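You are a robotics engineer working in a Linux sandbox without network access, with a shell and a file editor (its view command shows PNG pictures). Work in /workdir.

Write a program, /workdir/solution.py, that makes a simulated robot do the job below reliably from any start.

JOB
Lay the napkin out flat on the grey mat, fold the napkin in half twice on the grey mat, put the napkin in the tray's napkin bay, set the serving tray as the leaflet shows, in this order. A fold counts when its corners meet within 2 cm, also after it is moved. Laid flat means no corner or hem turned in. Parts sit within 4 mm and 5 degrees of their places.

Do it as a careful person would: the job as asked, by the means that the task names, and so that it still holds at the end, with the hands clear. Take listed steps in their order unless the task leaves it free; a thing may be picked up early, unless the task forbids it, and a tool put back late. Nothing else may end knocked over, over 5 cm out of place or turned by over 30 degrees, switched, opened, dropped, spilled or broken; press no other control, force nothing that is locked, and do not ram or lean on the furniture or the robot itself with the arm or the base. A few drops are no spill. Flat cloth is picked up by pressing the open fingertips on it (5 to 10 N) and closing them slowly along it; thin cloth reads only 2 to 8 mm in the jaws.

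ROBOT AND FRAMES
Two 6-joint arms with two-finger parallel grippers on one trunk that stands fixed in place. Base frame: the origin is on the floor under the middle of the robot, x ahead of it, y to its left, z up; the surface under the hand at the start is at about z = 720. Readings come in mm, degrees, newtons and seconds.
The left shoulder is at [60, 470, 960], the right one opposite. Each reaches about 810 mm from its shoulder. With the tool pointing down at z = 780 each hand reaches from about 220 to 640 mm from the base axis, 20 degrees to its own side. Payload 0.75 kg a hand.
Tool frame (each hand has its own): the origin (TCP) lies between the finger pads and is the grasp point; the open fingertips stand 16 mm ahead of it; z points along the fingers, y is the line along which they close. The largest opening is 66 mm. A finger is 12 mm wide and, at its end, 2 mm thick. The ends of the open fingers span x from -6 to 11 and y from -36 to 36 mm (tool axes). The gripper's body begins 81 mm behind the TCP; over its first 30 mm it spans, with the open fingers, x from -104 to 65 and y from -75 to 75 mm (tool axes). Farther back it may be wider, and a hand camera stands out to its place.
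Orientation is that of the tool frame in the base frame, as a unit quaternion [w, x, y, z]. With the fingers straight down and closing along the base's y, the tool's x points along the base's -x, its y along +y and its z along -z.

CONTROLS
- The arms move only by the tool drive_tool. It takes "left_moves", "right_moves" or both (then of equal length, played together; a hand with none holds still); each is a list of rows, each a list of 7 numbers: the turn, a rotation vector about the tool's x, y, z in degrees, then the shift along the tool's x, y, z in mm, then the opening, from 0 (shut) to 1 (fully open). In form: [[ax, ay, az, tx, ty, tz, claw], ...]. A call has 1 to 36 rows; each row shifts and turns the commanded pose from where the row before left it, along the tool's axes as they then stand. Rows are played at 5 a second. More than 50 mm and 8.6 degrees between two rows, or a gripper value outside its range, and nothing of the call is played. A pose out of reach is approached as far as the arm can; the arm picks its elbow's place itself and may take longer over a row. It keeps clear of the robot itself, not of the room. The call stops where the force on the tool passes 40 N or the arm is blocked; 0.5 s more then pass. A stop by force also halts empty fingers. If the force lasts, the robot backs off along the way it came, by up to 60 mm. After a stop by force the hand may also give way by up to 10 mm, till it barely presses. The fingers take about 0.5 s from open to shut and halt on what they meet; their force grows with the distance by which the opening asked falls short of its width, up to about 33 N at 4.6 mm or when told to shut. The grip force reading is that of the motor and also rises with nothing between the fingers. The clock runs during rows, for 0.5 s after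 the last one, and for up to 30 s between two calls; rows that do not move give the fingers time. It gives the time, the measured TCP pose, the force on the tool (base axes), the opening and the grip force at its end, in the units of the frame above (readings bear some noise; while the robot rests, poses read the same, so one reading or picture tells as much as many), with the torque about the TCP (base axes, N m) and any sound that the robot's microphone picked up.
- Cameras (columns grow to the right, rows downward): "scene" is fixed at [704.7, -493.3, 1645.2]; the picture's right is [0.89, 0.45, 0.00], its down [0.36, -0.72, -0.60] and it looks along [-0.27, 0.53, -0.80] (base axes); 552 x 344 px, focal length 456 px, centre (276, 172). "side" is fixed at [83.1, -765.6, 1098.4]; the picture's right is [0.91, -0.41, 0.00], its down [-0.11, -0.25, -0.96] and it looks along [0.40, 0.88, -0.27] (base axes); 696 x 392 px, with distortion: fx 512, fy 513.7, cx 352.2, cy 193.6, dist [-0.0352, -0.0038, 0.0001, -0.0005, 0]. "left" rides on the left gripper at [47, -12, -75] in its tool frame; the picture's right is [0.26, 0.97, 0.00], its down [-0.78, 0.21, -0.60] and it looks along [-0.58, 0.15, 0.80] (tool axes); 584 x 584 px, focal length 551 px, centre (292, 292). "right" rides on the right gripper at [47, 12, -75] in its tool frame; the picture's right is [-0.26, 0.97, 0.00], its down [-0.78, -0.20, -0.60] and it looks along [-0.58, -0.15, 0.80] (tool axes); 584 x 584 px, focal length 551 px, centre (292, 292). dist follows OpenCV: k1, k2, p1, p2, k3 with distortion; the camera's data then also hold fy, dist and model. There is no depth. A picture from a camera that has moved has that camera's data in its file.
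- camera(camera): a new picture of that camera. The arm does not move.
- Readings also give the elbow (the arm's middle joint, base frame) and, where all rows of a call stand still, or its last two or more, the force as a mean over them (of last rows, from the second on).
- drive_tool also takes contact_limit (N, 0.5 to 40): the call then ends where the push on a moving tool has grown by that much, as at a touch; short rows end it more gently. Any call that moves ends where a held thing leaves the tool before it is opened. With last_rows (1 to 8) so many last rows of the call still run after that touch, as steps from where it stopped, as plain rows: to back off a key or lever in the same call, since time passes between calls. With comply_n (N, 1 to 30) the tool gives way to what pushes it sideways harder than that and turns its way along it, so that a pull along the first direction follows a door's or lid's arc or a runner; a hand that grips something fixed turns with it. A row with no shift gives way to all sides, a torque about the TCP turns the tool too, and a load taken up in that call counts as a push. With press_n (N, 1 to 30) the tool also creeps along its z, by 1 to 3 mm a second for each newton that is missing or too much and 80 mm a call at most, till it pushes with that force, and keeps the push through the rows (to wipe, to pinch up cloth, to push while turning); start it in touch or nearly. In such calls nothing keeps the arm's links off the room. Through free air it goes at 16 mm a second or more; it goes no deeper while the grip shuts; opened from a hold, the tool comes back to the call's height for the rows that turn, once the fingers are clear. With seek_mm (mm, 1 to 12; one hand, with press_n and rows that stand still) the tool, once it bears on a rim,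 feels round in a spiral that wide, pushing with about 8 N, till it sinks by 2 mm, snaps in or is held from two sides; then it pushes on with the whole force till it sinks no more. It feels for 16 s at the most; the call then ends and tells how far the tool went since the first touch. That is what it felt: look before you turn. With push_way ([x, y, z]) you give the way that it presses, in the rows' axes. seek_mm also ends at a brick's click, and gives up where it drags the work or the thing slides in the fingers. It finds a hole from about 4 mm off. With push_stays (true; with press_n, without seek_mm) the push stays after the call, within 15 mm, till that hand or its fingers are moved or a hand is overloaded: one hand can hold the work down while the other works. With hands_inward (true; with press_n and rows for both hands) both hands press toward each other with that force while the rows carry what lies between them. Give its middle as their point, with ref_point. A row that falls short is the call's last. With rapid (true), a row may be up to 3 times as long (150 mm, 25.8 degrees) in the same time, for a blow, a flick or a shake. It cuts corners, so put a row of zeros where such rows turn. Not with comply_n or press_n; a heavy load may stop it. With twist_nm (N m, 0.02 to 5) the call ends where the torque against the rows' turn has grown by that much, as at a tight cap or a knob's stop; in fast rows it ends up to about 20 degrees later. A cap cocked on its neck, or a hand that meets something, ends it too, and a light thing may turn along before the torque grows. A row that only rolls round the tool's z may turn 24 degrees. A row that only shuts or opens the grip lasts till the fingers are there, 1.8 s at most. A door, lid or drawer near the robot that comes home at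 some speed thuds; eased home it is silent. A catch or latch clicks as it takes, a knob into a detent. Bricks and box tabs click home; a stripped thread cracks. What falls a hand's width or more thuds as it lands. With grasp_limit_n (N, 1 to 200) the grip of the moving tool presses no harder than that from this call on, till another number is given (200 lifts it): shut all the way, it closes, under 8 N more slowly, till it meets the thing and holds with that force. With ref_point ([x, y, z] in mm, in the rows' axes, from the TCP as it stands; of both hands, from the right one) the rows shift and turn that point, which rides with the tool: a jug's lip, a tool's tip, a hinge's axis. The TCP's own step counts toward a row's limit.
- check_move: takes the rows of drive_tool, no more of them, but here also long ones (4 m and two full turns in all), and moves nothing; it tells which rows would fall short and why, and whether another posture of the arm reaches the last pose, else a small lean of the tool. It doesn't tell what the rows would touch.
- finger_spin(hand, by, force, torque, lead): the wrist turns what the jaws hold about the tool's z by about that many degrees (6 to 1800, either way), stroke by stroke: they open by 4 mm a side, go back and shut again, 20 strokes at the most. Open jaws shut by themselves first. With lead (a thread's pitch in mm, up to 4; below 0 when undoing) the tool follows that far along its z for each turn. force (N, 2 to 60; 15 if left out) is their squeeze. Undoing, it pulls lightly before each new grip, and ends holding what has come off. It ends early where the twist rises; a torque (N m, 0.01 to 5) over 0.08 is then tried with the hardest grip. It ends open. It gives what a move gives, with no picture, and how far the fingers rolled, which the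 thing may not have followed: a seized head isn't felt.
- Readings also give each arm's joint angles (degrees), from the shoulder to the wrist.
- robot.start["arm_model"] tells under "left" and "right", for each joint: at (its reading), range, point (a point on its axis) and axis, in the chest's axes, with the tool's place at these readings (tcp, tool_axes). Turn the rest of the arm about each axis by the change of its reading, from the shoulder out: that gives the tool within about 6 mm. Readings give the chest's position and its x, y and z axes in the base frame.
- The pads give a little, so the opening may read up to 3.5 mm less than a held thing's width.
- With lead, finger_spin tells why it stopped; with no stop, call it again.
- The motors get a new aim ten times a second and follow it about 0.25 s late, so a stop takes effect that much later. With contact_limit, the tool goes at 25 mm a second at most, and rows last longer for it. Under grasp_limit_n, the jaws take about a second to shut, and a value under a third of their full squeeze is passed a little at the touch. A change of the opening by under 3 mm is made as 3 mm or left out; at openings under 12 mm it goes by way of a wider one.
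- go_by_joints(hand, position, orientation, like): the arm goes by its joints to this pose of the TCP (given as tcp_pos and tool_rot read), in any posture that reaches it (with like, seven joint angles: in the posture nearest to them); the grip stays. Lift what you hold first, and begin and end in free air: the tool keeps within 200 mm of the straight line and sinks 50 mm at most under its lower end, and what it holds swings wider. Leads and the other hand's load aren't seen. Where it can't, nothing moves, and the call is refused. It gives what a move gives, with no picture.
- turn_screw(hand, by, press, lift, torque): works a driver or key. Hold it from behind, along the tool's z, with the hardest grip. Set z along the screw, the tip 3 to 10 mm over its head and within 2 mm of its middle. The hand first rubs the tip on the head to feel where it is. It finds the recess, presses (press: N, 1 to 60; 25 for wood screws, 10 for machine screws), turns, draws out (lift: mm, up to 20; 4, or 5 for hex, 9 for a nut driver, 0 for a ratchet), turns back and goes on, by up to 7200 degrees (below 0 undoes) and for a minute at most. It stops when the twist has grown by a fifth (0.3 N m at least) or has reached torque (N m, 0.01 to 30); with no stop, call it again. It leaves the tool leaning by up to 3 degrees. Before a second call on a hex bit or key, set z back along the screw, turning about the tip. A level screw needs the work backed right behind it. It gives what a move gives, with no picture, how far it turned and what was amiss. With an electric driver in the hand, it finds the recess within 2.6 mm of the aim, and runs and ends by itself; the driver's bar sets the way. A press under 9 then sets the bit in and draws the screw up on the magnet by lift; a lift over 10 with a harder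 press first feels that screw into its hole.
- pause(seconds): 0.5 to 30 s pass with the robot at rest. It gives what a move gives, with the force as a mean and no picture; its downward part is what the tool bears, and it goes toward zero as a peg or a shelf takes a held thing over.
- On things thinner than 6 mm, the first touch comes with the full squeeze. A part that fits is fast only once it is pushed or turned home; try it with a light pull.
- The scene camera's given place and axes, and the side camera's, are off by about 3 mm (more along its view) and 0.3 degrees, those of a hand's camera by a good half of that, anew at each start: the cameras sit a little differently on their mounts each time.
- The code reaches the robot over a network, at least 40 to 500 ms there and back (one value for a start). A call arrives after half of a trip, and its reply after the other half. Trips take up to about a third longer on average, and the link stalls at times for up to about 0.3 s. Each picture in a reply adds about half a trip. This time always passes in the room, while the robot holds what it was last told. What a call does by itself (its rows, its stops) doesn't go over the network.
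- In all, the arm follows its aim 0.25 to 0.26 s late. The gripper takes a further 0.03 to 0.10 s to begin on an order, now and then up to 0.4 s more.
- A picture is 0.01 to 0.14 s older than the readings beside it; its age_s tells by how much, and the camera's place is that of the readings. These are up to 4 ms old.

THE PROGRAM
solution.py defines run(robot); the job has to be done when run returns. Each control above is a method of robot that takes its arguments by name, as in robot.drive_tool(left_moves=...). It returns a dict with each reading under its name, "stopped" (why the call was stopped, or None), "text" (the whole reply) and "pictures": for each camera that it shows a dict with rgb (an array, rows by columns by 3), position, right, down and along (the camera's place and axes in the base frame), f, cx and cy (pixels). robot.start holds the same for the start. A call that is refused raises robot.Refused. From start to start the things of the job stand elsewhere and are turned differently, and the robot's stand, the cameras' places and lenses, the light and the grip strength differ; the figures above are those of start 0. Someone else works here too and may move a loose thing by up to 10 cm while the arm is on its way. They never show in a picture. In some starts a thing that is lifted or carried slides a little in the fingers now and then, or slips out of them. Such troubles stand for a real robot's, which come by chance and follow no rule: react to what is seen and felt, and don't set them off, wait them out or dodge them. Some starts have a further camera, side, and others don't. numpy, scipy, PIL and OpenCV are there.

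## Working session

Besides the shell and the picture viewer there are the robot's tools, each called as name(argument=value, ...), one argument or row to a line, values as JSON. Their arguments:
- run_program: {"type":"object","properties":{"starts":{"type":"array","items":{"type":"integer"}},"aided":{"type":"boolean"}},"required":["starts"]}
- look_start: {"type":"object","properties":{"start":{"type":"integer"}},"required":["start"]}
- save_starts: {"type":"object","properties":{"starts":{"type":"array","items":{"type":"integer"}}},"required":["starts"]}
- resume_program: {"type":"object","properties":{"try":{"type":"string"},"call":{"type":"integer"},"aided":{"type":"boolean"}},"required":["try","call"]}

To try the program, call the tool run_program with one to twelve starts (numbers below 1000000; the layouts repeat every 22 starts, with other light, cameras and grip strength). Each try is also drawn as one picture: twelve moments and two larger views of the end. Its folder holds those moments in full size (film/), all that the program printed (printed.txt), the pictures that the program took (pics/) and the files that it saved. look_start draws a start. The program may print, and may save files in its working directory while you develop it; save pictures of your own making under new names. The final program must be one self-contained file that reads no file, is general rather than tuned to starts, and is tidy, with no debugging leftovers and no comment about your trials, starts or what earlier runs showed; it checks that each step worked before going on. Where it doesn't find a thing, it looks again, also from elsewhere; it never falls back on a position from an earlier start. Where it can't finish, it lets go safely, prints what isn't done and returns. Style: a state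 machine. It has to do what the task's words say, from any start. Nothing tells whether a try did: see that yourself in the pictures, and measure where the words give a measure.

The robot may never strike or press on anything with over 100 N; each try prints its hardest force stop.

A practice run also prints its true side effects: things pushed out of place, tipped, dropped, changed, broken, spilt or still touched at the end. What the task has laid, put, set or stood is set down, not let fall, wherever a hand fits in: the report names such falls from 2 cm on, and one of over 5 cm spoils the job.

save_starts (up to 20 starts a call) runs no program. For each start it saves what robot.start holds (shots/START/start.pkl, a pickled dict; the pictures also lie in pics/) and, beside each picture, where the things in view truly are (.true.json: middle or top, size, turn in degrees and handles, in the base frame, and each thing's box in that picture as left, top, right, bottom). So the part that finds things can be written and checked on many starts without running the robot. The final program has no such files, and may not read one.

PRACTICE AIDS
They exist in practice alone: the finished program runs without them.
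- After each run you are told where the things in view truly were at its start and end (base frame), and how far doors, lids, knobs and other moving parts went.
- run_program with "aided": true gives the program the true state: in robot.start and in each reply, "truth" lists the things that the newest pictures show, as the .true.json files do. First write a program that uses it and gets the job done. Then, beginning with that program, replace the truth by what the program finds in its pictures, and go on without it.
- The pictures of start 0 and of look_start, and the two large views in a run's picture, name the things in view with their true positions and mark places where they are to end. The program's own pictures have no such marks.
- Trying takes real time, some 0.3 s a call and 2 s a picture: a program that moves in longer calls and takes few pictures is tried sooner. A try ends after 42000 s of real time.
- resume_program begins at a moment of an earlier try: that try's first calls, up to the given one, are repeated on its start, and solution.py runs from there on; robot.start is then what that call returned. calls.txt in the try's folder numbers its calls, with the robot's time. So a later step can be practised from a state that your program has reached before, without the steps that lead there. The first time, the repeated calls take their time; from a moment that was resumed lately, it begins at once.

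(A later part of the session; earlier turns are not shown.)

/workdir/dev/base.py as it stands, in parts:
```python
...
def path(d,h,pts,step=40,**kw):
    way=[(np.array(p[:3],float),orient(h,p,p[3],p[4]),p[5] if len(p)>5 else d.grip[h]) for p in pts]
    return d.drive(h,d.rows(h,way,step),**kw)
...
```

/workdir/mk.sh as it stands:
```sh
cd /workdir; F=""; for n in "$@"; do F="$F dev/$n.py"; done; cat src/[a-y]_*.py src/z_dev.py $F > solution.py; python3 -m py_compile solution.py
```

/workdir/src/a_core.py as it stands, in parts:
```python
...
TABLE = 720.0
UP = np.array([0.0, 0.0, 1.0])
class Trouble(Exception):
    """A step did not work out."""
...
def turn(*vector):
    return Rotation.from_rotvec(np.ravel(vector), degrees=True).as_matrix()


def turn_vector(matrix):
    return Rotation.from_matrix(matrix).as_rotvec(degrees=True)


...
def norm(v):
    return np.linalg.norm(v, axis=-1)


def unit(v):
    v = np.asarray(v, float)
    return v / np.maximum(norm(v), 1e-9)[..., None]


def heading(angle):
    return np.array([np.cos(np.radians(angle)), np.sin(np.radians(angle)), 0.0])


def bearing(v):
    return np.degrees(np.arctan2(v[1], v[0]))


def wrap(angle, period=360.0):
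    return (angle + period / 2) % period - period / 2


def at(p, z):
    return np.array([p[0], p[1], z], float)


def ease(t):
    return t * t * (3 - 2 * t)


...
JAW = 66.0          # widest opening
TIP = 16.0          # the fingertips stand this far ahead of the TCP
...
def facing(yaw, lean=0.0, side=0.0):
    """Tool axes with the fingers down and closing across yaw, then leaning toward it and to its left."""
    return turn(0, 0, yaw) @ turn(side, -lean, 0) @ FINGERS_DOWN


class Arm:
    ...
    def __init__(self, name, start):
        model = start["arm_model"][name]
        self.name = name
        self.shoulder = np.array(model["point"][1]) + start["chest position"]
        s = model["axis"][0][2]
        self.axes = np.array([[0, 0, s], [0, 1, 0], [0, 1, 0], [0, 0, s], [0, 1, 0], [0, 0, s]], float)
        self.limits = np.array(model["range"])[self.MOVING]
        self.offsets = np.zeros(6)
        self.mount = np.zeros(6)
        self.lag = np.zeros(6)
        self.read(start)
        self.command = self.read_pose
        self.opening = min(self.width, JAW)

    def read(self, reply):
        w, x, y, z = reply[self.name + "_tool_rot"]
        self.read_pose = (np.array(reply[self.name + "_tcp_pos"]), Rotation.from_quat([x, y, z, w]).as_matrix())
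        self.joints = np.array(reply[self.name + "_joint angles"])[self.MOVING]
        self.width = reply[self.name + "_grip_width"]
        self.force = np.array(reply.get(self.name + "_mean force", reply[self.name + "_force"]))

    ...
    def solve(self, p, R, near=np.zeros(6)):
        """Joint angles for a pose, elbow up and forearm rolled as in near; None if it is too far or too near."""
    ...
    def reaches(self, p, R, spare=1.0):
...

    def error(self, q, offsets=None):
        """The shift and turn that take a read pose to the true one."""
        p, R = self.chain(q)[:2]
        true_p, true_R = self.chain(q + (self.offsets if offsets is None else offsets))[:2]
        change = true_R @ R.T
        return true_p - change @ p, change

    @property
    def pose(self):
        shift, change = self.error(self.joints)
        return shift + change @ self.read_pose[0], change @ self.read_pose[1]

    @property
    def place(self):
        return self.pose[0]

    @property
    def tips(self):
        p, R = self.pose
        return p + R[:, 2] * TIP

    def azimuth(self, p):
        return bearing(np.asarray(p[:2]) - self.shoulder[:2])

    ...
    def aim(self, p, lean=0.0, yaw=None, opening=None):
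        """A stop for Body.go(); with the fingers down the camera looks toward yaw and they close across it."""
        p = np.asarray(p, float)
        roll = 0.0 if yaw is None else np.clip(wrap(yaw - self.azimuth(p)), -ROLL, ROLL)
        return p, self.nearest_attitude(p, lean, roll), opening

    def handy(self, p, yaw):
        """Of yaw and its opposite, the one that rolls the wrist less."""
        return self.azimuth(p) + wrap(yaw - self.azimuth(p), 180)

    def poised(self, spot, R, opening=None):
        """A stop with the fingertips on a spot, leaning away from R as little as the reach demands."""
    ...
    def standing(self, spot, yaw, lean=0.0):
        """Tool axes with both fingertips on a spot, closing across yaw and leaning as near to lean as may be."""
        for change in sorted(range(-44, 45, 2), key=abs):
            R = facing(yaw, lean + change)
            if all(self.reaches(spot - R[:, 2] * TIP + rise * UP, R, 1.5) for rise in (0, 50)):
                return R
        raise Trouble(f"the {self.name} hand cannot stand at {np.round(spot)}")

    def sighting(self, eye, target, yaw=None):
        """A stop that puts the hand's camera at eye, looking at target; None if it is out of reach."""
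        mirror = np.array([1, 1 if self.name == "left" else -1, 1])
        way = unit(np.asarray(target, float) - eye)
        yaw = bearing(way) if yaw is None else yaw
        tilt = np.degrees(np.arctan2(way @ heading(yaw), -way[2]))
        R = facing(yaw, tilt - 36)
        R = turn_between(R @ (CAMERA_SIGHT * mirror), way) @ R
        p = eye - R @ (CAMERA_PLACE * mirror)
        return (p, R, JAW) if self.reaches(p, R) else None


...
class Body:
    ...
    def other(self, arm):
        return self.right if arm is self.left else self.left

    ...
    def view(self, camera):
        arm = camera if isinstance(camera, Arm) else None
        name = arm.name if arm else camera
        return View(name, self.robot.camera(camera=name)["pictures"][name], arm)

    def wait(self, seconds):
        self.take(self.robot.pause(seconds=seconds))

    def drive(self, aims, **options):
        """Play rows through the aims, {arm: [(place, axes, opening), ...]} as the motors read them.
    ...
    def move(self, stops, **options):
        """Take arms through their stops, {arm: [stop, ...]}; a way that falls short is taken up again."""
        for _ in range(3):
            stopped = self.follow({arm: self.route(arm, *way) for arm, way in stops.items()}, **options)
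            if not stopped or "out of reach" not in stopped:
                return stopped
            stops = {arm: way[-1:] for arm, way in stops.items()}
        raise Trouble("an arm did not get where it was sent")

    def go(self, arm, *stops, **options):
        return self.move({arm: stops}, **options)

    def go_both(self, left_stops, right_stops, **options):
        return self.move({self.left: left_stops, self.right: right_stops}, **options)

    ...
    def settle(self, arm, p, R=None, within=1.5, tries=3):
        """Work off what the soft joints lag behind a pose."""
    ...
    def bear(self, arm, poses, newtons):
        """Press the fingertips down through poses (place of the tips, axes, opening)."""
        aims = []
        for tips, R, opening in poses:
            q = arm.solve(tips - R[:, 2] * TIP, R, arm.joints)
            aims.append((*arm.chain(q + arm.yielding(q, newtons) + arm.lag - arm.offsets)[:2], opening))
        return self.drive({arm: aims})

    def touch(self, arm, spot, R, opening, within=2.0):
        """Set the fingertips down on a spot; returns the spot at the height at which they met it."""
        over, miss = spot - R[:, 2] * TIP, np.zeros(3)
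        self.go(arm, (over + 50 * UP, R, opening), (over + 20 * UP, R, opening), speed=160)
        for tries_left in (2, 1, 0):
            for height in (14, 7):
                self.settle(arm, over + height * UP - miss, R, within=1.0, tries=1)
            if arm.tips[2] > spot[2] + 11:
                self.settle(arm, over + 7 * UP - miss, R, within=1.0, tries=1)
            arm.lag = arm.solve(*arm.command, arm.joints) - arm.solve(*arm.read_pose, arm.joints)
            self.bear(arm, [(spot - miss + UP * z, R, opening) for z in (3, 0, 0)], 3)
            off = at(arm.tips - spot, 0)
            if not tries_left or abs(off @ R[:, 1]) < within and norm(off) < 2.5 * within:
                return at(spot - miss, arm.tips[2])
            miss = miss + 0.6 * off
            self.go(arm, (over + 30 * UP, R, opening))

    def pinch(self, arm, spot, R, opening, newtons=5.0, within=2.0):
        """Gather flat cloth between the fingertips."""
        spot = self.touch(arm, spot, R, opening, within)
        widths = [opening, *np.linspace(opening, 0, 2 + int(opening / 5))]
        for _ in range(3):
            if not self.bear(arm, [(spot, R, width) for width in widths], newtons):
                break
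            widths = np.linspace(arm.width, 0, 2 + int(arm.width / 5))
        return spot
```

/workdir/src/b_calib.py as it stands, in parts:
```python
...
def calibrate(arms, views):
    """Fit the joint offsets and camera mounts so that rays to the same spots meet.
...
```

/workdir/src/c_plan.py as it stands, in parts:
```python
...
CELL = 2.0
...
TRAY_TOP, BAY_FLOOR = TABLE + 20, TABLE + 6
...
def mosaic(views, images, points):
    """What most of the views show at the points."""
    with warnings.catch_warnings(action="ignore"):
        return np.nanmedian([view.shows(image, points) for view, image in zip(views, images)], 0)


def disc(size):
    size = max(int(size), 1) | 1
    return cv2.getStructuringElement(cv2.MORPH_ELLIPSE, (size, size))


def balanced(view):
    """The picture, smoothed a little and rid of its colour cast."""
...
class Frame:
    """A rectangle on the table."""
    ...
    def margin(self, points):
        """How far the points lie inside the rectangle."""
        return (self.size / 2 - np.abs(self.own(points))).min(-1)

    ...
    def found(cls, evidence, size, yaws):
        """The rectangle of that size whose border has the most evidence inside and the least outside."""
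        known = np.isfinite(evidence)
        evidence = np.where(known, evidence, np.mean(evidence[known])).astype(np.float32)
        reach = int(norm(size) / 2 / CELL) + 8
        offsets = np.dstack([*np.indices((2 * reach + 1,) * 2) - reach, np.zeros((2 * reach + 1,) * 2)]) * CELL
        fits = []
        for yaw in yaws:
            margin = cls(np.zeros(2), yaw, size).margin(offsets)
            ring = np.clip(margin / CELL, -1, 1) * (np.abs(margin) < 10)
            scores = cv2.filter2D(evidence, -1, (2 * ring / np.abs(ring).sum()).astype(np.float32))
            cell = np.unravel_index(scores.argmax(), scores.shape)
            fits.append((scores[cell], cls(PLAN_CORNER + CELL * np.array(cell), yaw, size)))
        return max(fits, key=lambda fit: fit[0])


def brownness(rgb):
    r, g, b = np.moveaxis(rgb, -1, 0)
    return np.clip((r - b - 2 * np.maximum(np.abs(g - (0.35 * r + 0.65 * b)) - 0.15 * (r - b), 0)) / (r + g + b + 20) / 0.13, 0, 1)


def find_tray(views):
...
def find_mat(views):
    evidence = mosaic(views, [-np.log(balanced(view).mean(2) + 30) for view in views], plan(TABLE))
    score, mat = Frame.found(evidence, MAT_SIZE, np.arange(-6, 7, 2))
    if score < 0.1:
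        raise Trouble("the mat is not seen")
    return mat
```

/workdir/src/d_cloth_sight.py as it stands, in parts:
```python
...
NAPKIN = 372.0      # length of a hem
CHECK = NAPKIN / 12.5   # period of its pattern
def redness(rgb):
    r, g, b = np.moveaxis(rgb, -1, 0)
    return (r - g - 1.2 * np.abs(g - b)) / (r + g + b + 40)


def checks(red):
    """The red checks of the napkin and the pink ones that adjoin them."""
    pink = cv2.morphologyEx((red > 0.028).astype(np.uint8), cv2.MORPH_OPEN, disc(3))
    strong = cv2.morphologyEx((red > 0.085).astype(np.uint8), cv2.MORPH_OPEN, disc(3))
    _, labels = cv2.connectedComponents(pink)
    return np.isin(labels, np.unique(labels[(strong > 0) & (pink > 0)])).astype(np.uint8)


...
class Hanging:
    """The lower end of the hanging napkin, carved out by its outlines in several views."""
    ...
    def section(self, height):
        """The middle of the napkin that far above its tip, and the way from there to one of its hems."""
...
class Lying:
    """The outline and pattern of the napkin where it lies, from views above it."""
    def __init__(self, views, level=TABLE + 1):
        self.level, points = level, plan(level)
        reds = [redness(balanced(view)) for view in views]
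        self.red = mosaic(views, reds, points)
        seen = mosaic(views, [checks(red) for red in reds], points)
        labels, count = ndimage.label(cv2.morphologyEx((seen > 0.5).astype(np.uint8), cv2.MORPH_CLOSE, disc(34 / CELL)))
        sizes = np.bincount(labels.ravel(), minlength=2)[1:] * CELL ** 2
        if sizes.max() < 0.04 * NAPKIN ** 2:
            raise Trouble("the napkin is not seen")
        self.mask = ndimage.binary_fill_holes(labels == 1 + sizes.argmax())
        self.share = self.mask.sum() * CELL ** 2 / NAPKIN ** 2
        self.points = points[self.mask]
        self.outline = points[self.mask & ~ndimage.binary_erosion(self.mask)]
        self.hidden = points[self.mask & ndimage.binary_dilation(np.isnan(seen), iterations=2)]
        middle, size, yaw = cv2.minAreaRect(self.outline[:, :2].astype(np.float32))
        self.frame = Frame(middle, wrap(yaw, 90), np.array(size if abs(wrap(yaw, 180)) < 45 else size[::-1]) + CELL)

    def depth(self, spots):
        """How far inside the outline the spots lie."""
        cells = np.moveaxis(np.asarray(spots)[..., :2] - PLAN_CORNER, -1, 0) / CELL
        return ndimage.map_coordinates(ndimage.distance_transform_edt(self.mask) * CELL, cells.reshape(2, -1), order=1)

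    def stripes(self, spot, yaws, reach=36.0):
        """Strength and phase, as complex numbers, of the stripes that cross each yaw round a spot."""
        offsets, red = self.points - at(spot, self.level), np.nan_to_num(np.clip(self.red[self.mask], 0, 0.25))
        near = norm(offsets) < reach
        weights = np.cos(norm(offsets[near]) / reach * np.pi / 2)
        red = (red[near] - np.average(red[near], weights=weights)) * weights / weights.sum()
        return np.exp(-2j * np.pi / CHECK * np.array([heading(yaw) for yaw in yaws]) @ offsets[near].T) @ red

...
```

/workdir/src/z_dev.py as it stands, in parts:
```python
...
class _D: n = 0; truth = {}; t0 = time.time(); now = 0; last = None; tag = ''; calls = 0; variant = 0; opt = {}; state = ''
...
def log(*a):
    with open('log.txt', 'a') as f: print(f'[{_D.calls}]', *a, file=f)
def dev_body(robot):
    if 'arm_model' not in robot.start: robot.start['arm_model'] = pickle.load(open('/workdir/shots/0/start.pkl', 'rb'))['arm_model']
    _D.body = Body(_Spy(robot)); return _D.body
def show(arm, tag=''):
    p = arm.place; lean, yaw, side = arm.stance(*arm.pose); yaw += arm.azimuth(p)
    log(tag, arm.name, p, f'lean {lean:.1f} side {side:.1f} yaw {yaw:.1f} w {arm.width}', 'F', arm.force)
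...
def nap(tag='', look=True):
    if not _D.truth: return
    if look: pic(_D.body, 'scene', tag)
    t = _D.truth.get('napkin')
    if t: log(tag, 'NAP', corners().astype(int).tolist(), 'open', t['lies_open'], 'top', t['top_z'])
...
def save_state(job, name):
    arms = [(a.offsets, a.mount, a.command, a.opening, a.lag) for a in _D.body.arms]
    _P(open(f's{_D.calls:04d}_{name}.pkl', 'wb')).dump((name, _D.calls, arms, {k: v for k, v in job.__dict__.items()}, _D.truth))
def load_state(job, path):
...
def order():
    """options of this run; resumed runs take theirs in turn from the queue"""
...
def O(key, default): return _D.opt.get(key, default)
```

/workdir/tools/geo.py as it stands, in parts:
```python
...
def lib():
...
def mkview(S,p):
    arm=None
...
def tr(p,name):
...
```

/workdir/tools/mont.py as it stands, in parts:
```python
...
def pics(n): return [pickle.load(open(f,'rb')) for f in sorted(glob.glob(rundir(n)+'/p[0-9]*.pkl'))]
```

View /workdir/view/m.png

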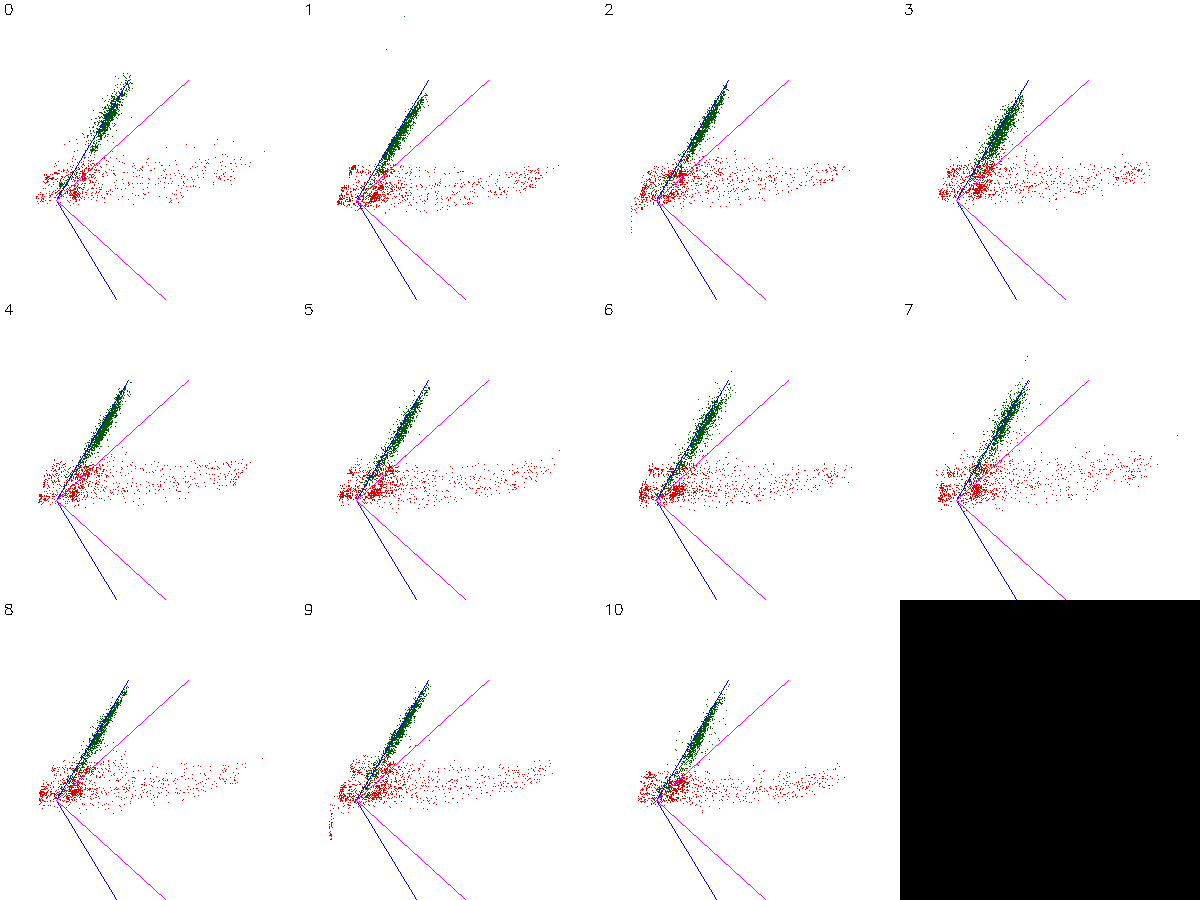

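```bash
cd /workdir && python3 - <<'E'
s=open('src/d_cloth_sight.py').read()
s=s.replace('''    r, g, b = np.moveaxis(rgb, -1, 0)
    return (r - g - 1.2 * np.abs(g - b)) / (r + g + b + 40)''','''    r, g, b = np.moveaxis(rgb / (rgb.sum(-1, keepdims=True) + 40), -1, 0)
    return r - g - 1.6 * np.abs(g - b - 0.004) - np.maximum(g - b - 0.025, 0)''')
s=s.replace('''        reds = [redness(balanced(view)) for view in views]
        self.red = mosaic(views, reds, points)
        seen = mosaic(views, [checks(red) for red in reds], points)
        labels, count = ndimage.label(cv2.morphologyEx((seen > 0.5).astype(np.uint8), cv2.MORPH_CLOSE, disc(34 / CELL)))
''','''        self.red = mosaic(views, [redness(balanced(view)) for view in views], points)
        pink, strong = (cv2.morphologyEx((self.red > least).astype(np.uint8), cv2.MORPH_OPEN, disc(3))
                        for least in (0.026, 0.085))
        pink &= cv2.dilate(strong, disc(44 / CELL))
        labels, _ = ndimage.label(cv2.morphologyEx(pink, cv2.MORPH_CLOSE, disc(34 / CELL)))
''')
s=s.replace("ndimage.binary_dilation(np.isnan(seen), iterations=2)","ndimage.binary_dilation(np.isnan(self.red), iterations=3)")
open('src/d_cloth_sight.py','w').write(s)
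s=open('src/c_plan.py').read()
s=s.replace('''            cell = np.unravel_index(scores.argmax(), scores.shape)
''','''            scores[:int(size.min() / 2 / CELL)] = 0
            cell = np.unravel_index(scores.argmax(), scores.shape)
''')
open('src/c_plan.py','w').write(s)
s=open('src/a_core.py').read()
s=s.replace('''    def sighting(self''','''    def pointing(self, p, yaw, lean, opening=None):
        """A stop with the fingers as near to that yaw and lean as the reach allows."""
        ways = [(way, change) for way in np.linspace(yaw, self.azimuth(p), 6) for change in range(-30, 22, 3)]
        for way, change in sorted(ways, key=lambda option: abs(option[0] - yaw) + abs(option[1])):
            if self.reaches(p, facing(way, lean + change)):
                return p, facing(way, lean + change), opening
        raise Trouble(f"the {self.name} hand cannot reach {np.round(p)}")

    def within_reach(self, x, radius):
        """The spot on the table at that x and that far from the shoulder, toward the other arm."""
        across = np.sqrt(radius ** 2 - (x - self.shoulder[0]) ** 2)
        return np.array([x, self.shoulder[1] - self.side * across, TABLE])

    def overlooking(self, spot, height, yaw=None):
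        """A stop from which the camera looks down at a spot, as steeply as the arm allows."""
        out = heading(self.azimuth(spot))
        for slant in np.radians(range(0, 66, 4)):
            for share in (1.0, 0.87, 0.75):
                eye = spot + height * share * (np.cos(slant) * UP - np.sin(slant) * out)
                stop = self.sighting(eye, spot, bearing(out) if yaw is None else yaw)
                if stop:
                    return stop
        raise Trouble(f"the {self.name} camera cannot look at {np.round(spot)}")

    def sighting(self''')
s=s.replace('''        self.name = name
        self.shoulder''','''        self.name, self.side = name, 1 if name == "left" else -1
        self.shoulder''')
s=s.replace('''        mirror = np.array([1, 1 if self.name == "left" else -1, 1])''','''        mirror = np.array([1, self.side, 1])''')
s=s.replace('''    def azimuth(self, p):''','''    @property
    def holds(self):
        return self.opening == 0 and self.width > 0.25

    def azimuth(self, p):''')
s=s.replace('''            if not stopped or "out of reach" not in stopped:
                return stopped
''','''            if not stopped:
                return
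            if "out of reach" not in stopped:
                raise Trouble(stopped)
''')
s=s.replace("        return self.move({arm: stops}, **options)","        self.move({arm: stops}, **options)").replace("        return self.move({self.left","        self.move({self.left")
old=s[s.index('    def touch(self'):]
s=s.replace(old,'''    def touch(self, arm, spot, R, opening, within=2.0):
        """Set the fingertips down on a spot; returns the spot at the height at which they met it."""
        over, miss = spot - R[:, 2] * TIP, np.zeros(3)
        self.go(arm, (over + 50 * UP, R, opening), (over + 20 * UP, R, opening), speed=160)
        for tries_left in (2, 1, 0):
            for height in (14, 7):
                self.settle(arm, over + height * UP - miss, R, within=1.0, tries=1)
            if arm.tips[2] > spot[2] + 11:
                self.settle(arm, over + 7 * UP - miss, R, within=1.0, tries=1)
            arm.lag = arm.solve(*arm.command, arm.joints) - arm.solve(*arm.read_pose, arm.joints)
            self.bear(arm, [(spot - miss + UP * z, R, opening) for z in (3, 0, 0)], 2)
            for _ in range(4):
                height = arm.tips[2]
                self.bear(arm, [(at(spot - miss, height), R, opening)], 4)
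                if height - arm.tips[2] < 1.2:
                    break
            off = at(arm.tips - spot, 0)
            if not tries_left or abs(off @ R[:, 1]) < within and norm(off) < 2.5 * within:
                return at(spot - miss, arm.tips[2])
            miss = miss + 0.6 * off
            self.go(arm, (over + 30 * UP, R, opening))

    def pinch(self, arm, spot, R, opening, newtons=5.0, within=2.0, drift=0.0):
        """Gather flat cloth between the fingertips, whose middle moves by drift as they close."""
        spot = self.touch(arm, spot, R, opening, within)
        widths = [opening, *np.linspace(opening, 0, 2 + int(opening / 5))]
        for _ in range(3):
            if not self.bear(arm, [(spot + drift * (1 - width / opening), R, width) for width in widths], newtons):
                break
            widths = np.linspace(arm.width, 0, 2 + int(arm.width / 5))
        log('   pinch', spot, 'tips', arm.tips - spot, 'w', arm.width, 'F', arm.force)  #D
        if not arm.holds:
            self.let_go(arm)
            raise Trouble("the fingers gathered no cloth")

    def slide(self, arm, spot, goal, yaw, turned=0.0):
        """Press the open fingertips on cloth and take it along to the goal, turning it on the way."""
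        yaw = arm.handy(spot, yaw + turned / 2) - turned / 2
        first, last = arm.standing(spot, yaw), arm.standing(goal, yaw + turned)
        way, twist = at(goal - spot, 0), turn_vector(last @ first.T)
        spot = self.touch(arm, spot, first, JAW, within=6)
        shares = ease(np.linspace(0, 1, 4 + int(max(norm(way) / 18, norm(twist) / 3.5))))
        self.bear(arm, [(spot + way * t, turn(twist * t) @ first, JAW) for t in shares], 6)
        self.go(arm, (arm.place + 60 * UP, None, None))

    def let_go(self, arm, back=(0, 0, 0)):
        """Open a little, so that the fingers take no cloth along, and rise."""
        self.grip(arm, 24, 2)
        self.go(arm, (arm.place + back + 20 * UP, None, None), (arm.place + back + 90 * UP, None, JAW), speed=140)
''')
open('src/a_core.py','w').write(s)
E
cat > src/f_cloth.py <<'E'


# ------------------------------------------------------ handling the napkin

CLOTH = TABLE + 1       # where the fingertips meet flat cloth


class NapkinSteps:
    """The states that take the napkin from a heap to the tray's bay. Each returns the next one."""

    def look_down(self, spot, height=500.0, level=CLOTH, beyond=None, arm=None):
        """See the lying napkin from above, all of it or what lies to the left of beyond."""
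        arm, spot, views = arm or self.left, at(spot, TABLE), []
        for _ in range(4):
            self.body.go(arm, arm.overlooking(spot, height), speed=230)
            _D.tag = 'down'  #D
            views.append(self.body.view(arm))
            napkin = Lying(views, level)
            hidden = napkin.hidden[napkin.hidden[:, 1] > (-np.inf if beyond is None else beyond)]
            if len(hidden) < 6:
                break
            spot = at(hidden[np.argmin(norm(hidden - np.median(hidden, 0)))], TABLE)
        self.napkin_place = napkin.frame.middle
        nap('   seen', False); log('   views', len(views), 'share', round(napkin.share, 2), 'size', napkin.frame.size, 'yaw', round(napkin.frame.yaw, 1), 'at', napkin.frame.middle[:2])  #D
        return napkin

    def look_round(self, arm, grip, level, distance):
        """See the lower end of the hanging napkin from three sides."""
        target = at(grip, level)
        stops = {angle: arm.sighting(target - heading(arm.azimuth(target) + angle) * distance, target)
                 for angle in range(-80, 81, 5)}
        stops = {angle: stop for angle, stop in stops.items() if stop and (90 if level > 1000 else 240) < stop[0][0] < 560}
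        if not stops:
            raise Trouble("the hanging napkin cannot be looked at")
        least, most = min(stops) + 40, max(stops) - 40
        middle = np.clip(0, least, most) if least < most else (least + most) / 2
        views = []
        for angle in (middle - 40, middle, middle + 40):
            self.body.go(arm, stops[min(stops, key=lambda other: abs(other - angle))], speed=240)
            _D.tag = 'round!'  #D
            views.append(self.body.view(arm))
        hanging = Hanging(views, grip)
        nap('   hang', False); log('   grip', grip, 'tip', hanging.tip, hanging.sure)  #D
        return hanging

    def rest(self, arm):
        return arm.aim((260, 300 * arm.side, 1050), 30, opening=JAW)

    def lift_napkin(self):
        """Take hold of the napkin anywhere, however it lies."""
        body, left = self.body, self.left
        body.go(self.right, self.rest(self.right), speed=230)
        napkin = self.look_down(self.napkin_place, 420, TABLE + 25)
        in_bay = self.bay.margin(napkin.points) > 45
        spots = napkin.points[in_bay | (self.tray.margin(napkin.points) < -45)]
        if not len(spots):
            spots = napkin.points
        spot = spots[np.argmax(napkin.depth(spots) - 0.3 * norm(spots - napkin.points.mean(0)))]
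        floor = BAY_FLOOR if self.bay.margin(spot) > 0 else TRAY_TOP if self.tray.margin(spot) > 0 else TABLE
        R = left.standing(at(spot, floor), left.azimuth(spot))
        if napkin.share < 0.4:
            grip = at(spot, floor + 46)
            body.go(left, (grip - R[:, 2] * 90, R, JAW), speed=230)
            body.go(left, (grip, R, JAW), speed=120)
            body.grip(left, 0, 2)
        if not left.holds:
            body.grip(left, JAW)
            body.pinch(left, at(spot, floor + 1), R, 56, within=8)
        body.go(left, left.aim(at(spot, TABLE + 270), 40))
        return "pass_tip"

    def pass_tip(self):
        """Let the napkin hang from one hand, and take its lowest tip, a corner, with the other."""
        body = self.body
        holder = self.left if self.left.holds else self.right
        taker, side = body.other(holder), holder.side
        high = np.array([320.0, 130.0 * side, 1400.0])
        body.move({holder: [holder.aim(high, 80)], taker: [self.rest(taker)]})
        hanging = self.look_round(taker, holder.place, 1100, 340)
        if hanging.tip[2] < 1070:
            body.go(holder, holder.aim(high + UP * min(170, 1090 - hanging.tip[2]), 90))
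            hanging = self.look_round(taker, holder.place, 1110, 340)
        spot = hanging.tip + np.clip(hanging.section(15)[0] - hanging.tip, -8, 15) * [0.7, 0.7, 1]
        R = taker.aim(spot, 155)[1]
        self.close_on(taker, spot - R[:, 2] * 8, R, R[:, 2] * 70 + 10 * UP)
        length, low, high = holder.place[2] - taker.place[2], taker.place, np.array([340.0, 40.0 * side, 1410.0])
        body.move({holder: [holder.aim(low + length * np.array([0, 0.65 * side, 0.4]), 60),
                            holder.aim(high + length * np.array([0, 0.6 * side, -0.55]), 50)],
                   taker: [taker.aim(low + [0, -20 * side, 40], 110), taker.aim(high, 90)]})
        body.grip(holder, JAW)
        body.go(holder, holder.aim(holder.place + [-30, 100 * side, -60], 50))
        return "take_hem" if taker is self.right else "pass_tip"

    def close_on(self, arm, grip, R, way):
        """Come along a way to hanging cloth and close on it."""
        self.body.go(arm, (grip - way, R, JAW))
        _D.tag = 'near!'; self.body.view(arm)  #D
        self.body.go(arm, (grip - unit(way) * 10, R, JAW), speed=120)
        self.body.settle(arm, grip, tries=1)
        _D.tag = 'at!'; self.body.view(arm)  #D
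        self.body.grip(arm, 0, 2)
        show(arm, '   closed')  #D
        if not arm.holds:
            self.body.go(arm, (grip - way, R, JAW))
            raise Trouble("the fingers missed the hanging napkin")

    def take_hem(self):
        """With one corner in the right hand, take a hem a little above the opposite corner."""
        left, right = self.left, self.right
        self.body.go(right, right.aim((340, 40, 1410), 90))
        hanging = self.look_round(left, right.place, right.place[2] - 490, 290)
        if right.place[2] - hanging.tip[2] < 1.25 * NAPKIN:
            return "pass_tip"
        middle, half = hanging.section(60)
        options = []
        for hem in (middle + half, middle - half):
            for off in range(-40, 41, 10):
                for lean in (80, 70, 60):
                    yaw = bearing(middle - hem) + off
                    grip, R = hem + heading(yaw) * 5, facing(yaw, lean)
                    if left.reaches(grip, R) and left.reaches(grip - R[:, 2] * 80, R):
                        awkward = max(0, abs(wrap(yaw - left.azimuth(grip))) - 30)
                        options.append((abs(off) + 0.5 * (80 - lean) + 0.6 * awkward, grip, R))
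        if not options:
            raise Trouble("no hem of the hanging napkin is within reach")
        _, grip, R = min(options, key=lambda option: option[0])
        log('   section', middle, half, 'grip', grip, 'yaw', round(bearing(R[:, 2])))  #D
        self.close_on(left, grip, R, R[:, 2] * 80)
        return "lay_double"

    def lay_double(self):
        """Lay the napkin down doubled on a slant, which leaves a neighbour of the held corner bare."""
        body, left, right = self.body, self.left, self.right
        chord = min(norm(left.place - right.place), 456)
        radius = 765 + np.clip(0.75 * (self.mat.middle[1] - 520), -120, 0)
        lefts, rights = [left.aim((400, 420, 1020), 40, -90)], [right.aim((360, 80, 1250), 70)]
        for azimuth, height, slack in ((72, 315, 0), (68.5, 265, 0), (61, 140, 0), (57, 45, 36)):
            way = heading(azimuth)
            lefts.append(left.aim(at(right.shoulder + way * (radius + chord - slack), TABLE + height), 0, azimuth - 180))
            rights.append(right.aim(at(right.shoulder + way * radius, TABLE + max(height, 180)), 70))
        body.go_both(lefts[:2], rights[:2], speed=170)
        body.wait(0.5)
        nap('hung')  #D
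        body.go_both(lefts[2:], rights[2:], speed=130)
        if not left.holds or not right.holds:
            raise Trouble("the napkin slipped from a hand")
        self.bare_side = bearing(left.tips - right.tips) + 95
        body.grip(left, JAW, 2)
        body.go(left, left.aim(left.place + [0, 30, 120]))
        return "take_neighbour"

    def take_neighbour(self):
        body, left, right = self.body, self.left, self.right
        napkin = self.look_down(right.tips + heading(self.bare_side - 50) * 290, 400, beyond=np.inf)
        corner, hems, cut = napkin.corner(self.bare_side)
        held, free = sorted(hems, key=lambda hem: -hem @ unit(right.tips - corner))
        log('   corner', corner, 'cut', round(cut), 'apart', round(norm(corner - right.tips)), 'held', round(bearing(held)), round(bearing(right.tips - corner)))  #D
        if cut > 14 or abs(norm(corner - right.tips) - NAPKIN) > 40 or held @ unit(at(right.tips - corner, 0)) < 0.93:
            raise Trouble("no neighbouring corner lies bare")
        spot = corner + free * 32 + held * 12
        body.pinch(left, spot, left.standing(spot, bearing(held)), 40, within=4)
        body.go(left, left.aim(left.place + 80 * UP + 20 * held, 0, bearing(held)), speed=120)
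        return "lay_flat"

    def lay_flat(self):
        """Hold the napkin up by two neighbouring corners and draw it down toward the robot."""
        body, left, right = self.body, self.left, self.right
        far, near = np.array([620.0, 55.0, 1120.0]), np.array([268.0, 165.0, 790.0])
        back = unit(at(far - near, 0))
        across = np.cross(UP, back)

        def pair(p, lean, roll, drop=0.0):
            return (left.aim(p + across * 340 - drop * UP, 0, bearing(-across)), right.aim(p, lean, right.azimuth(p) + roll))

        high = pair(far + 10 * UP, 70, 0)
        body.go_both([left.aim((520, 450, 1080), 0, -100), high[0]], [right.aim((500, 120, 1100), 70), high[1]], speed=170)
        body.wait(1.5)
        nap('curtain')  #D
        body.go_both(*zip(pair(far - back * 30 - 8 * UP, 70, 0), pair(far - back * 200 - 170 * UP, 55, 25),
                          pair(near, 35, 50, 30)), speed=150)
        nap('laid')  #D
        body.drive({arm: [(*arm.command, opening) for opening in (33, JAW)] for arm in body.arms})
        body.go_both([left.aim(left.place + 130 * UP)], [right.aim(right.place + [0, -30, 130], 45)])
        body.go(right, self.rest(right), speed=230)
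        self.napkin_place = near + (back + across) * NAPKIN / 2
        return "spread"

    def clear_edge(self):
        """From this y on, the mat is clear of the tray."""
        return max(self.mat.corners[:, 1].min(), self.tray.corners[:, 1].max() + 10)

    def slide_to(self, napkin, middle, yaw, grasp):
        """Slide the lying napkin by its point grasp, given in its own frame."""
        frame = napkin.frame
        goal = Frame(middle, yaw, frame.size)
        self.body.slide(self.left, frame.place(*grasp, CLOTH), goal.place(*grasp, CLOTH), frame.yaw + 90, yaw - frame.yaw)
        self.napkin_place = goal.middle

    def spread(self):
        """Slide the napkin onto the mat and draw it smooth."""
        middle = np.array([self.mat.middle[0] / 2 + 240, self.clear_edge() + NAPKIN / 2 + 25])
        for _ in range(5):
            napkin = self.look_down(self.napkin_place)
            frame = napkin.frame
            if napkin.share < 0.8:
                raise Trouble("the napkin does not lie open")
            clear = min(self.mat.margin(napkin.outline).min(), -self.tray.margin(napkin.outline).max())
            if clear < 8 or abs(frame.yaw) > 12:
                self.slide_to(napkin, middle, 0.0, (0, frame.size[1] / 2 - 35))
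                continue
            corners = napkin.corners()
            sides = norm(corners - np.roll(corners, 1, 0))
            cuts = [napkin.corner(frame.yaw + angle)[2] for angle in (-135, -45, 45, 135)]
            log('   sides', sides, 'cuts', np.round(cuts))  #D
            if napkin.share > 0.93 and max(cuts) < 16 and sides.min() > NAPKIN - 18:
                self.flat = napkin
                return "hand_over_hem"
            if max(cuts) >= 16:
                break
            axis = int(np.argmin(frame.size))
            grasp = np.eye(2)[axis] * (frame.size[axis] / 2 - 35)
            self.slide_to(napkin, frame.place(*np.eye(2)[axis] * 25), frame.yaw, grasp)
        raise Trouble("the napkin does not lie flat")

    def hand_over_hem(self):
        """Pinch the middle of the right hem and give it, doubled, to the right hand."""
        body, left, right = self.body, self.left, self.right
        corners = self.flat.corners()
        middles = corners[:2].mean(0), corners[2:].mean(0)
        crease = unit(middles[1] - middles[0])
        yaw = bearing(crease)
        self.stripe = self.flat.stripes(middles[1] - crease * 40, [yaw - 90])[0]
        spot = middles[0] + crease * 14 + heading(yaw - 90) * O('bias_r', 0)
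        body.pinch(left, spot, left.standing(spot, yaw - 180, 15), 36)
        nap('pinched')  #D
        meeting = next(p for p in middles[0] - np.outer(range(0, 500, 2), crease) if norm((p - right.shoulder)[:2]) < 750)
        raised, R = at(meeting, TABLE + 126), left.pose[1]
        grip, level, _ = right.pointing(raised - 22 * UP, yaw, 72)
        body.go_both([left.poised(at(middles[0], TABLE + 40), R), left.poised(at(meeting, TABLE + 42), R),
                      left.poised(raised, facing(yaw - 180, 35))],
                     [(grip - level[:, 2] * gap, level, JAW) for gap in (150, 120, 90)], speed=110)
        body.settle(left, raised - left.pose[1][:, 2] * TIP, tries=1)
        self.close_on(right, left.tips - 20 * UP - level[:, 2] * 3, level, level[:, 2] * 85)
        body.grip(left, 40, 2)
        body.go(left, (left.place + crease * 40 + 60 * UP, None, JAW))
        self.crease = crease
        return "take_other_hem"

    def take_other_hem(self):
        """Pinch the middle of the left hem, which the stripes mark exactly."""
        left, right = self.left, self.right
        napkin = self.look_down(right.tips + self.crease * 290, beyond=right.tips[1] + 260)
        yaw = bearing(self.crease)
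        far, near = (napkin.corner(yaw + angle)[0] for angle in (-40, 40))
        along, spot = unit(far - near), (far + near) / 2
        crease = np.cross(UP, along)
        log('   corners', far, near, round(norm(far - near)))  #D
        if abs(norm(far - near) - NAPKIN) > 40:
            raise Trouble("the left hem does not lie open")
        hem = napkin.outline[np.abs((napkin.outline - spot) @ along) < 18]
        spot = spot + crease * np.percentile((hem - spot) @ crease, 85)
        stripe = napkin.stripes(spot - crease * 30, [bearing(along)])[0]
        log('   stripe', round(np.angle(self.stripe / stripe) / (2 * np.pi) * CHECK, 1), round(abs(stripe), 3), round(abs(self.stripe), 3))  #D
        spot = spot - crease * 16 + along * O('bias_l', 0)
        self.body.pinch(left, spot, left.standing(spot, bearing(crease)), 36)
        nap('pinched')  #D
        return "fold_first"

    def fold_first(self):
        """Lift the napkin by its middle line and draw it down taut, so that the halves lie on each other."""
        body, left, right = self.body, self.left, self.right
        far, near = right.within_reach(570, 762), right.within_reach(300, 705)
        way = unit(near - far)
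        crease, span = np.cross(way, UP), NAPKIN - 36

        def pair(share, height):
            grip = at(far + (near - far) * share, TABLE + max(height + 12, 55))
            spot = at(grip + crease * np.sqrt(span ** 2 - (grip[2] + 10 - TABLE - height) ** 2), TABLE + height)
            return left.poised(spot, facing(bearing(crease), 0, -O('pitch1', 0))), right.pointing(grip, bearing(crease), 72)

        body.go_both(*zip(pair(0.25, 130), pair(0.0, 205)), speed=130)
        body.wait(1.0)
        nap('hang1')  #D
        body.go_both(*zip(*[pair(*key) for key in O('lay1', ((0.05, 172), (0.25, 148), (0.55, 118), (0.8, 70), (1.0, 14)))]), speed=O('speed1', 100))
        nap('laid1')  #D
        if not left.holds or not right.holds:
            raise Trouble("the napkin slipped from a hand")
        body.grip(right, 30, 2)
        body.go(right, (right.place - right.pose[1][:, 2] * 70 + 30 * UP, right.pose[1], None), speed=150)
        body.go(right, self.rest(right), speed=230)
        body.let_go(left, way * 15)
        self.napkin_place = near + crease * NAPKIN / 2 - way * NAPKIN / 4
        return "settle_strip"

    def settle_strip(self):
        """Slide the folded strip wholly onto the mat and check its shape."""
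        middle = np.array([self.mat.middle[0] / 2 + 200, self.clear_edge() + NAPKIN / 2 + 25])
        for _ in range(3):
            napkin = self.look_down(self.napkin_place, 480)
            frame = napkin.frame
            if abs(frame.size[0] - NAPKIN / 2) > 40 or abs(frame.size[1] - NAPKIN) > 40:
                break
            if min(self.mat.margin(napkin.outline).min(), -self.tray.margin(napkin.outline).max()) > 8:
                self.strip = napkin
                return "fold_second"
            self.slide_to(napkin, middle, 0.0, (20, frame.size[1] / 2 - 45))
        raise Trouble("the first fold is not straight")

    def fold_second(self):
        """Pinch the strip's middle, lift it and draw it down taut toward the tray."""
        body, left = self.body, self.left
        corners = self.strip.corners()
        along = unit(corners[2] - corners[1])
        across = np.cross(along, UP)
        spot = corners[1:3].mean(0) - across * NAPKIN / 4
        drift = -along * O('drift', 0)
        body.pinch(left, spot + along * O('bias2', 0) - drift / 2, left.standing(spot, bearing(across)), JAW, drift=drift)
        nap('pinched')  #D
        end = np.array([np.clip(self.bay.middle[0], self.mat.corners[:, 0].min() + 125, 520), self.clear_edge() + 35, TABLE])
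        back = heading(90)

        def stop(run, height, pitch):
            return left.poised(end + back * run + UP * height, facing(0, 0, pitch))

        body.go(left, left.poised(at(spot, TABLE + 100), left.pose[1]), left.poised(at(spot, TABLE + 215), left.pose[1]),
                stop(370, 215, 0), speed=110)
        body.wait(0.5)
        nap('hang2')  #D
        body.go(left, *[stop(*key) for key in O('lay2', ((340, 170, 10), (250, 145, 20), (140, 120, 25), (60, 70, 25), (0, 14, 10)))], speed=90)
        if not left.holds:
            raise Trouble("the napkin slipped from the hand")
        body.let_go(left, -back * 15)
        self.napkin_place = end + back * NAPKIN / 4
        return "check_square"

    def check_square(self):
        napkin = self.look_down(self.napkin_place, 400)
        return None
E
cat > src/h_job.py <<'E'


# ------------------------------------------------------------------ the job

# For each pair of survey pictures and each hand: place, lean and yaw.
SURVEY = [(((300, 330, 1080), -10, -30), ((230, -280, 1050), -5, 10)),
          (((250, 170, 1060), 0, 10), ((330, -330, 1020), -15, 60)),
          (((430, 330, 980), -15, -95), ((260, -170, 940), 5, -20)),
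          (((330, 110, 940), 15, -40), ((470, -330, 960), 0, 110)),
          (((300, 420, 1150), -15, -5), ((300, -40, 1030), 5, 20)),
          (((480, 380, 1200), -25, 100), ((380, -60, 930), 25, 70)),
          (((400, 30, 960), 20, 0), ((300, -400, 1000), 0, 30)),
          (((480, 120, 1000), 10, -130), ((380, -330, 900), 15, 40))]


class Job(NapkinSteps):
    """The state machine."""

    def __init__(self, body):
        self.body, self.left, self.right = body, body.left, body.right
        self.tray = self.mat = self.napkin_place = None
        self.troubles = 0

    @property
    def bay(self):
        return Frame(self.tray.place(-40, 0), self.tray.yaw, (232, 250))

    def survey(self):
        """Look at the table from many sides, calibrate the arms by it and find the tray and the mat."""
        body, views = self.body, []
        for left, right in SURVEY:
            body.go_both([self.left.aim(*left, JAW)], [self.right.aim(*right, JAW)], speed=240)
            views += [body.view(arm) for arm in body.arms]
        miss, rays = calibrate(body.arms, views)
        if miss > 0.6 or min(rays) < 100:
            raise Trouble("the hands' pictures do not fit together")
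        self.tray, self.mat = find_tray(views), find_mat(views)
        self.napkin_place = Lying(views, TABLE + 25).frame.middle
        return "lift_napkin"

    def recover(self):
        """After a trouble with the napkin, go on from whichever hand still holds it."""
        body, left, right = self.body, self.left, self.right
        holder = right if right.holds else left if left.holds else None
        for arm in body.arms:
            if arm is not holder:
                body.grip(arm, JAW, 2)
                body.go(arm, arm.aim(at(arm.place + [0, 60 * arm.side, 0], max(arm.place[2], TABLE + 200)), 40))
        if holder is None:
            return "lift_napkin"
        body.go(holder, holder.aim(at(holder.place, max(holder.place[2], TABLE + 300)), 70))
        return "take_hem" if holder is right else "pass_tip"

    def run(self, state="survey"):
        while state and self.troubles <= O('troubles', 2):
            _D.state = state; _D.tag = ''; save_state(self, state); log(f'== {state} t={_D.now} real={time.time() - _D.t0:.0f}')  #D
            if state == O('until', None) and _D.calls > _D.begun: return  #D
            try:
                state = getattr(self, state)()
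            except Trouble as trouble:
                print(f"{state}: {trouble}")
                log('!!', state, trouble)  #D
                self.troubles += 1
                state = "recover" if self.tray else "survey"
E
cat > dev/main.py <<'E'
def run(robot):
    _D.first = dict(robot.start); _D.opt = order(); job = Job(dev_body(robot)); state = 'survey'
    if 'state' in _D.opt: state = load_state(job, _D.opt['state']); state = O('begin', state); job.troubles = 0
    _D.begun = _D.calls; log('options', _D.opt)
    try: job.run(state)
    except Exception: log(traceback.format_exc()); print(traceback.format_exc()[-600:])
    log(f'== end t={_D.now} real={time.time() - _D.t0:.0f}')
E
echo '{"all":{},"queue":[]}' > plan.json; sh mk.sh main; python3 - <<'E'
import sys,time;sys.path.insert(0,'/workdir/tools')
from geo import *
S=lib()
for r,tag in (('098','flat'),('065','slid'),('091','end')):
    p=[p for p in pics(r) if p['tag']==tag][-1]; n=S.Lying([mkview(S,p)]); print(r,n.share,n.frame.size,n.frame.yaw,len(n.hidden),n.corners()[:,:2].round().tolist(),[round(n.corner(n.frame.yaw+a)[2]) for a in (-135,-45,45,135)],tr(p,'napkin')['own_corners'])
p=[p for p in pics('029') if p['tag']=='double'][-1]; n=S.Lying([mkview(S,p)]); print(n.corner(155),tr(p,'napkin')['own_corners'])
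p=[p for p in pics('059') if p['tag']=='tent'][-1]; n=S.Lying([mkview(S,p)]); print(n.corner(50),n.corner(130),tr(p,'napkin')['own_corners'])
for s in range(11):
    V,T=survey(S,s); n=S.Lying(V,745); print(s,S.find_mat(V).middle[:2]-T['grey mat']['top'][:2],n.frame.middle[:2]-T['napkin']['centre'][:2],round(n.share,2))
E
```

```text
098 0.9053069719042663 [373.44 378.63] 3.814074993133545 466 [[287.0, 374.0], [654.0, 398.0], [635.0, 773.0], [260.0, 749.0]] [14, 10, 4, 8] [[656.0, 397.0, 721.0], [292.0, 388.0, 739.0], [265.0, 745.0, 721.0], [637.0, 771.0, 721.0]]
065 0.4658631055613366 [375.74 188.58] -1.3971786499023438 116 [[262.0, 512.0], [638.0, 503.0], [637.0, 685.0], [265.0, 697.0]] [13, 9, 19, 13] [[263.0, 515.0, 723.0], [265.0, 512.0, 721.0], [636.0, 522.0, 721.0], [631.0, 502.0, 721.0]]
091 0.23300381546999654 [195.74 192.67] 4.39870548248291 118 [[270.0, 471.0], [461.0, 481.0], [439.0, 677.0], [259.0, 659.0]] [36, 6, 16, 8] [[435.0, 484.0, 721.0], [458.0, 493.0, 721.0], [457.0, 486.0, 721.0], [458.0, 483.0, 722.0]]
(array([388.82, 440.85, 721.  ]), array([[ 0.31, -0.95,  0.  ],
       [ 0.95,  0.31,  0.  ]]), np.float64(5.911123651502555)) [[472.0, 479.0, 721.0], [485.0, 183.0, 895.0], [394.0, 440.0, 726.0], [744.0, 551.0, 721.0]]
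(array([654.5 , 471.16, 721.  ]), array([[-0.99,  0.15,  0.  ],
       [-0.15, -0.99,  0.  ]]), np.float64(5.501722658521591)) (array([281.35, 452.4 , 721.  ]), array([[ 0.23, -0.97,  0.  ],
       [ 0.97,  0.23,  0.  ]]), np.float64(6.405374093957763)) [[533.0, 203.0, 741.0], [390.0, 201.0, 741.0], [287.0, 449.0, 721.0], [655.0, 468.0, 721.0]]
0 [ 4. -2.] [ 1.78 -2.26] 0.21
1 [-4.  2.] [-0.36 -8.75] 0.21
2 [-2.  8.] [10.88 -3.49] 0.21
3 [-2.  0.] [ 2.37 -7.98] 0.21
4 [ 6. -2.] [ 9.31 -6.44] 0.2
5 [-10.  -6.] [-0.78 -9.26] 0.21
6 [14.  2.] [18.49 -6.17] 0.21
7 [ 6. -6.] [  8.18 -12.28] 0.2
8 [-2. -2.] [ 4.22 -5.07] 0.21
9 [-2. -2.] [  4.35 -12.  ] 0.2
10 [ 0. -2.] [  5.12 -11.42] 0.21
```

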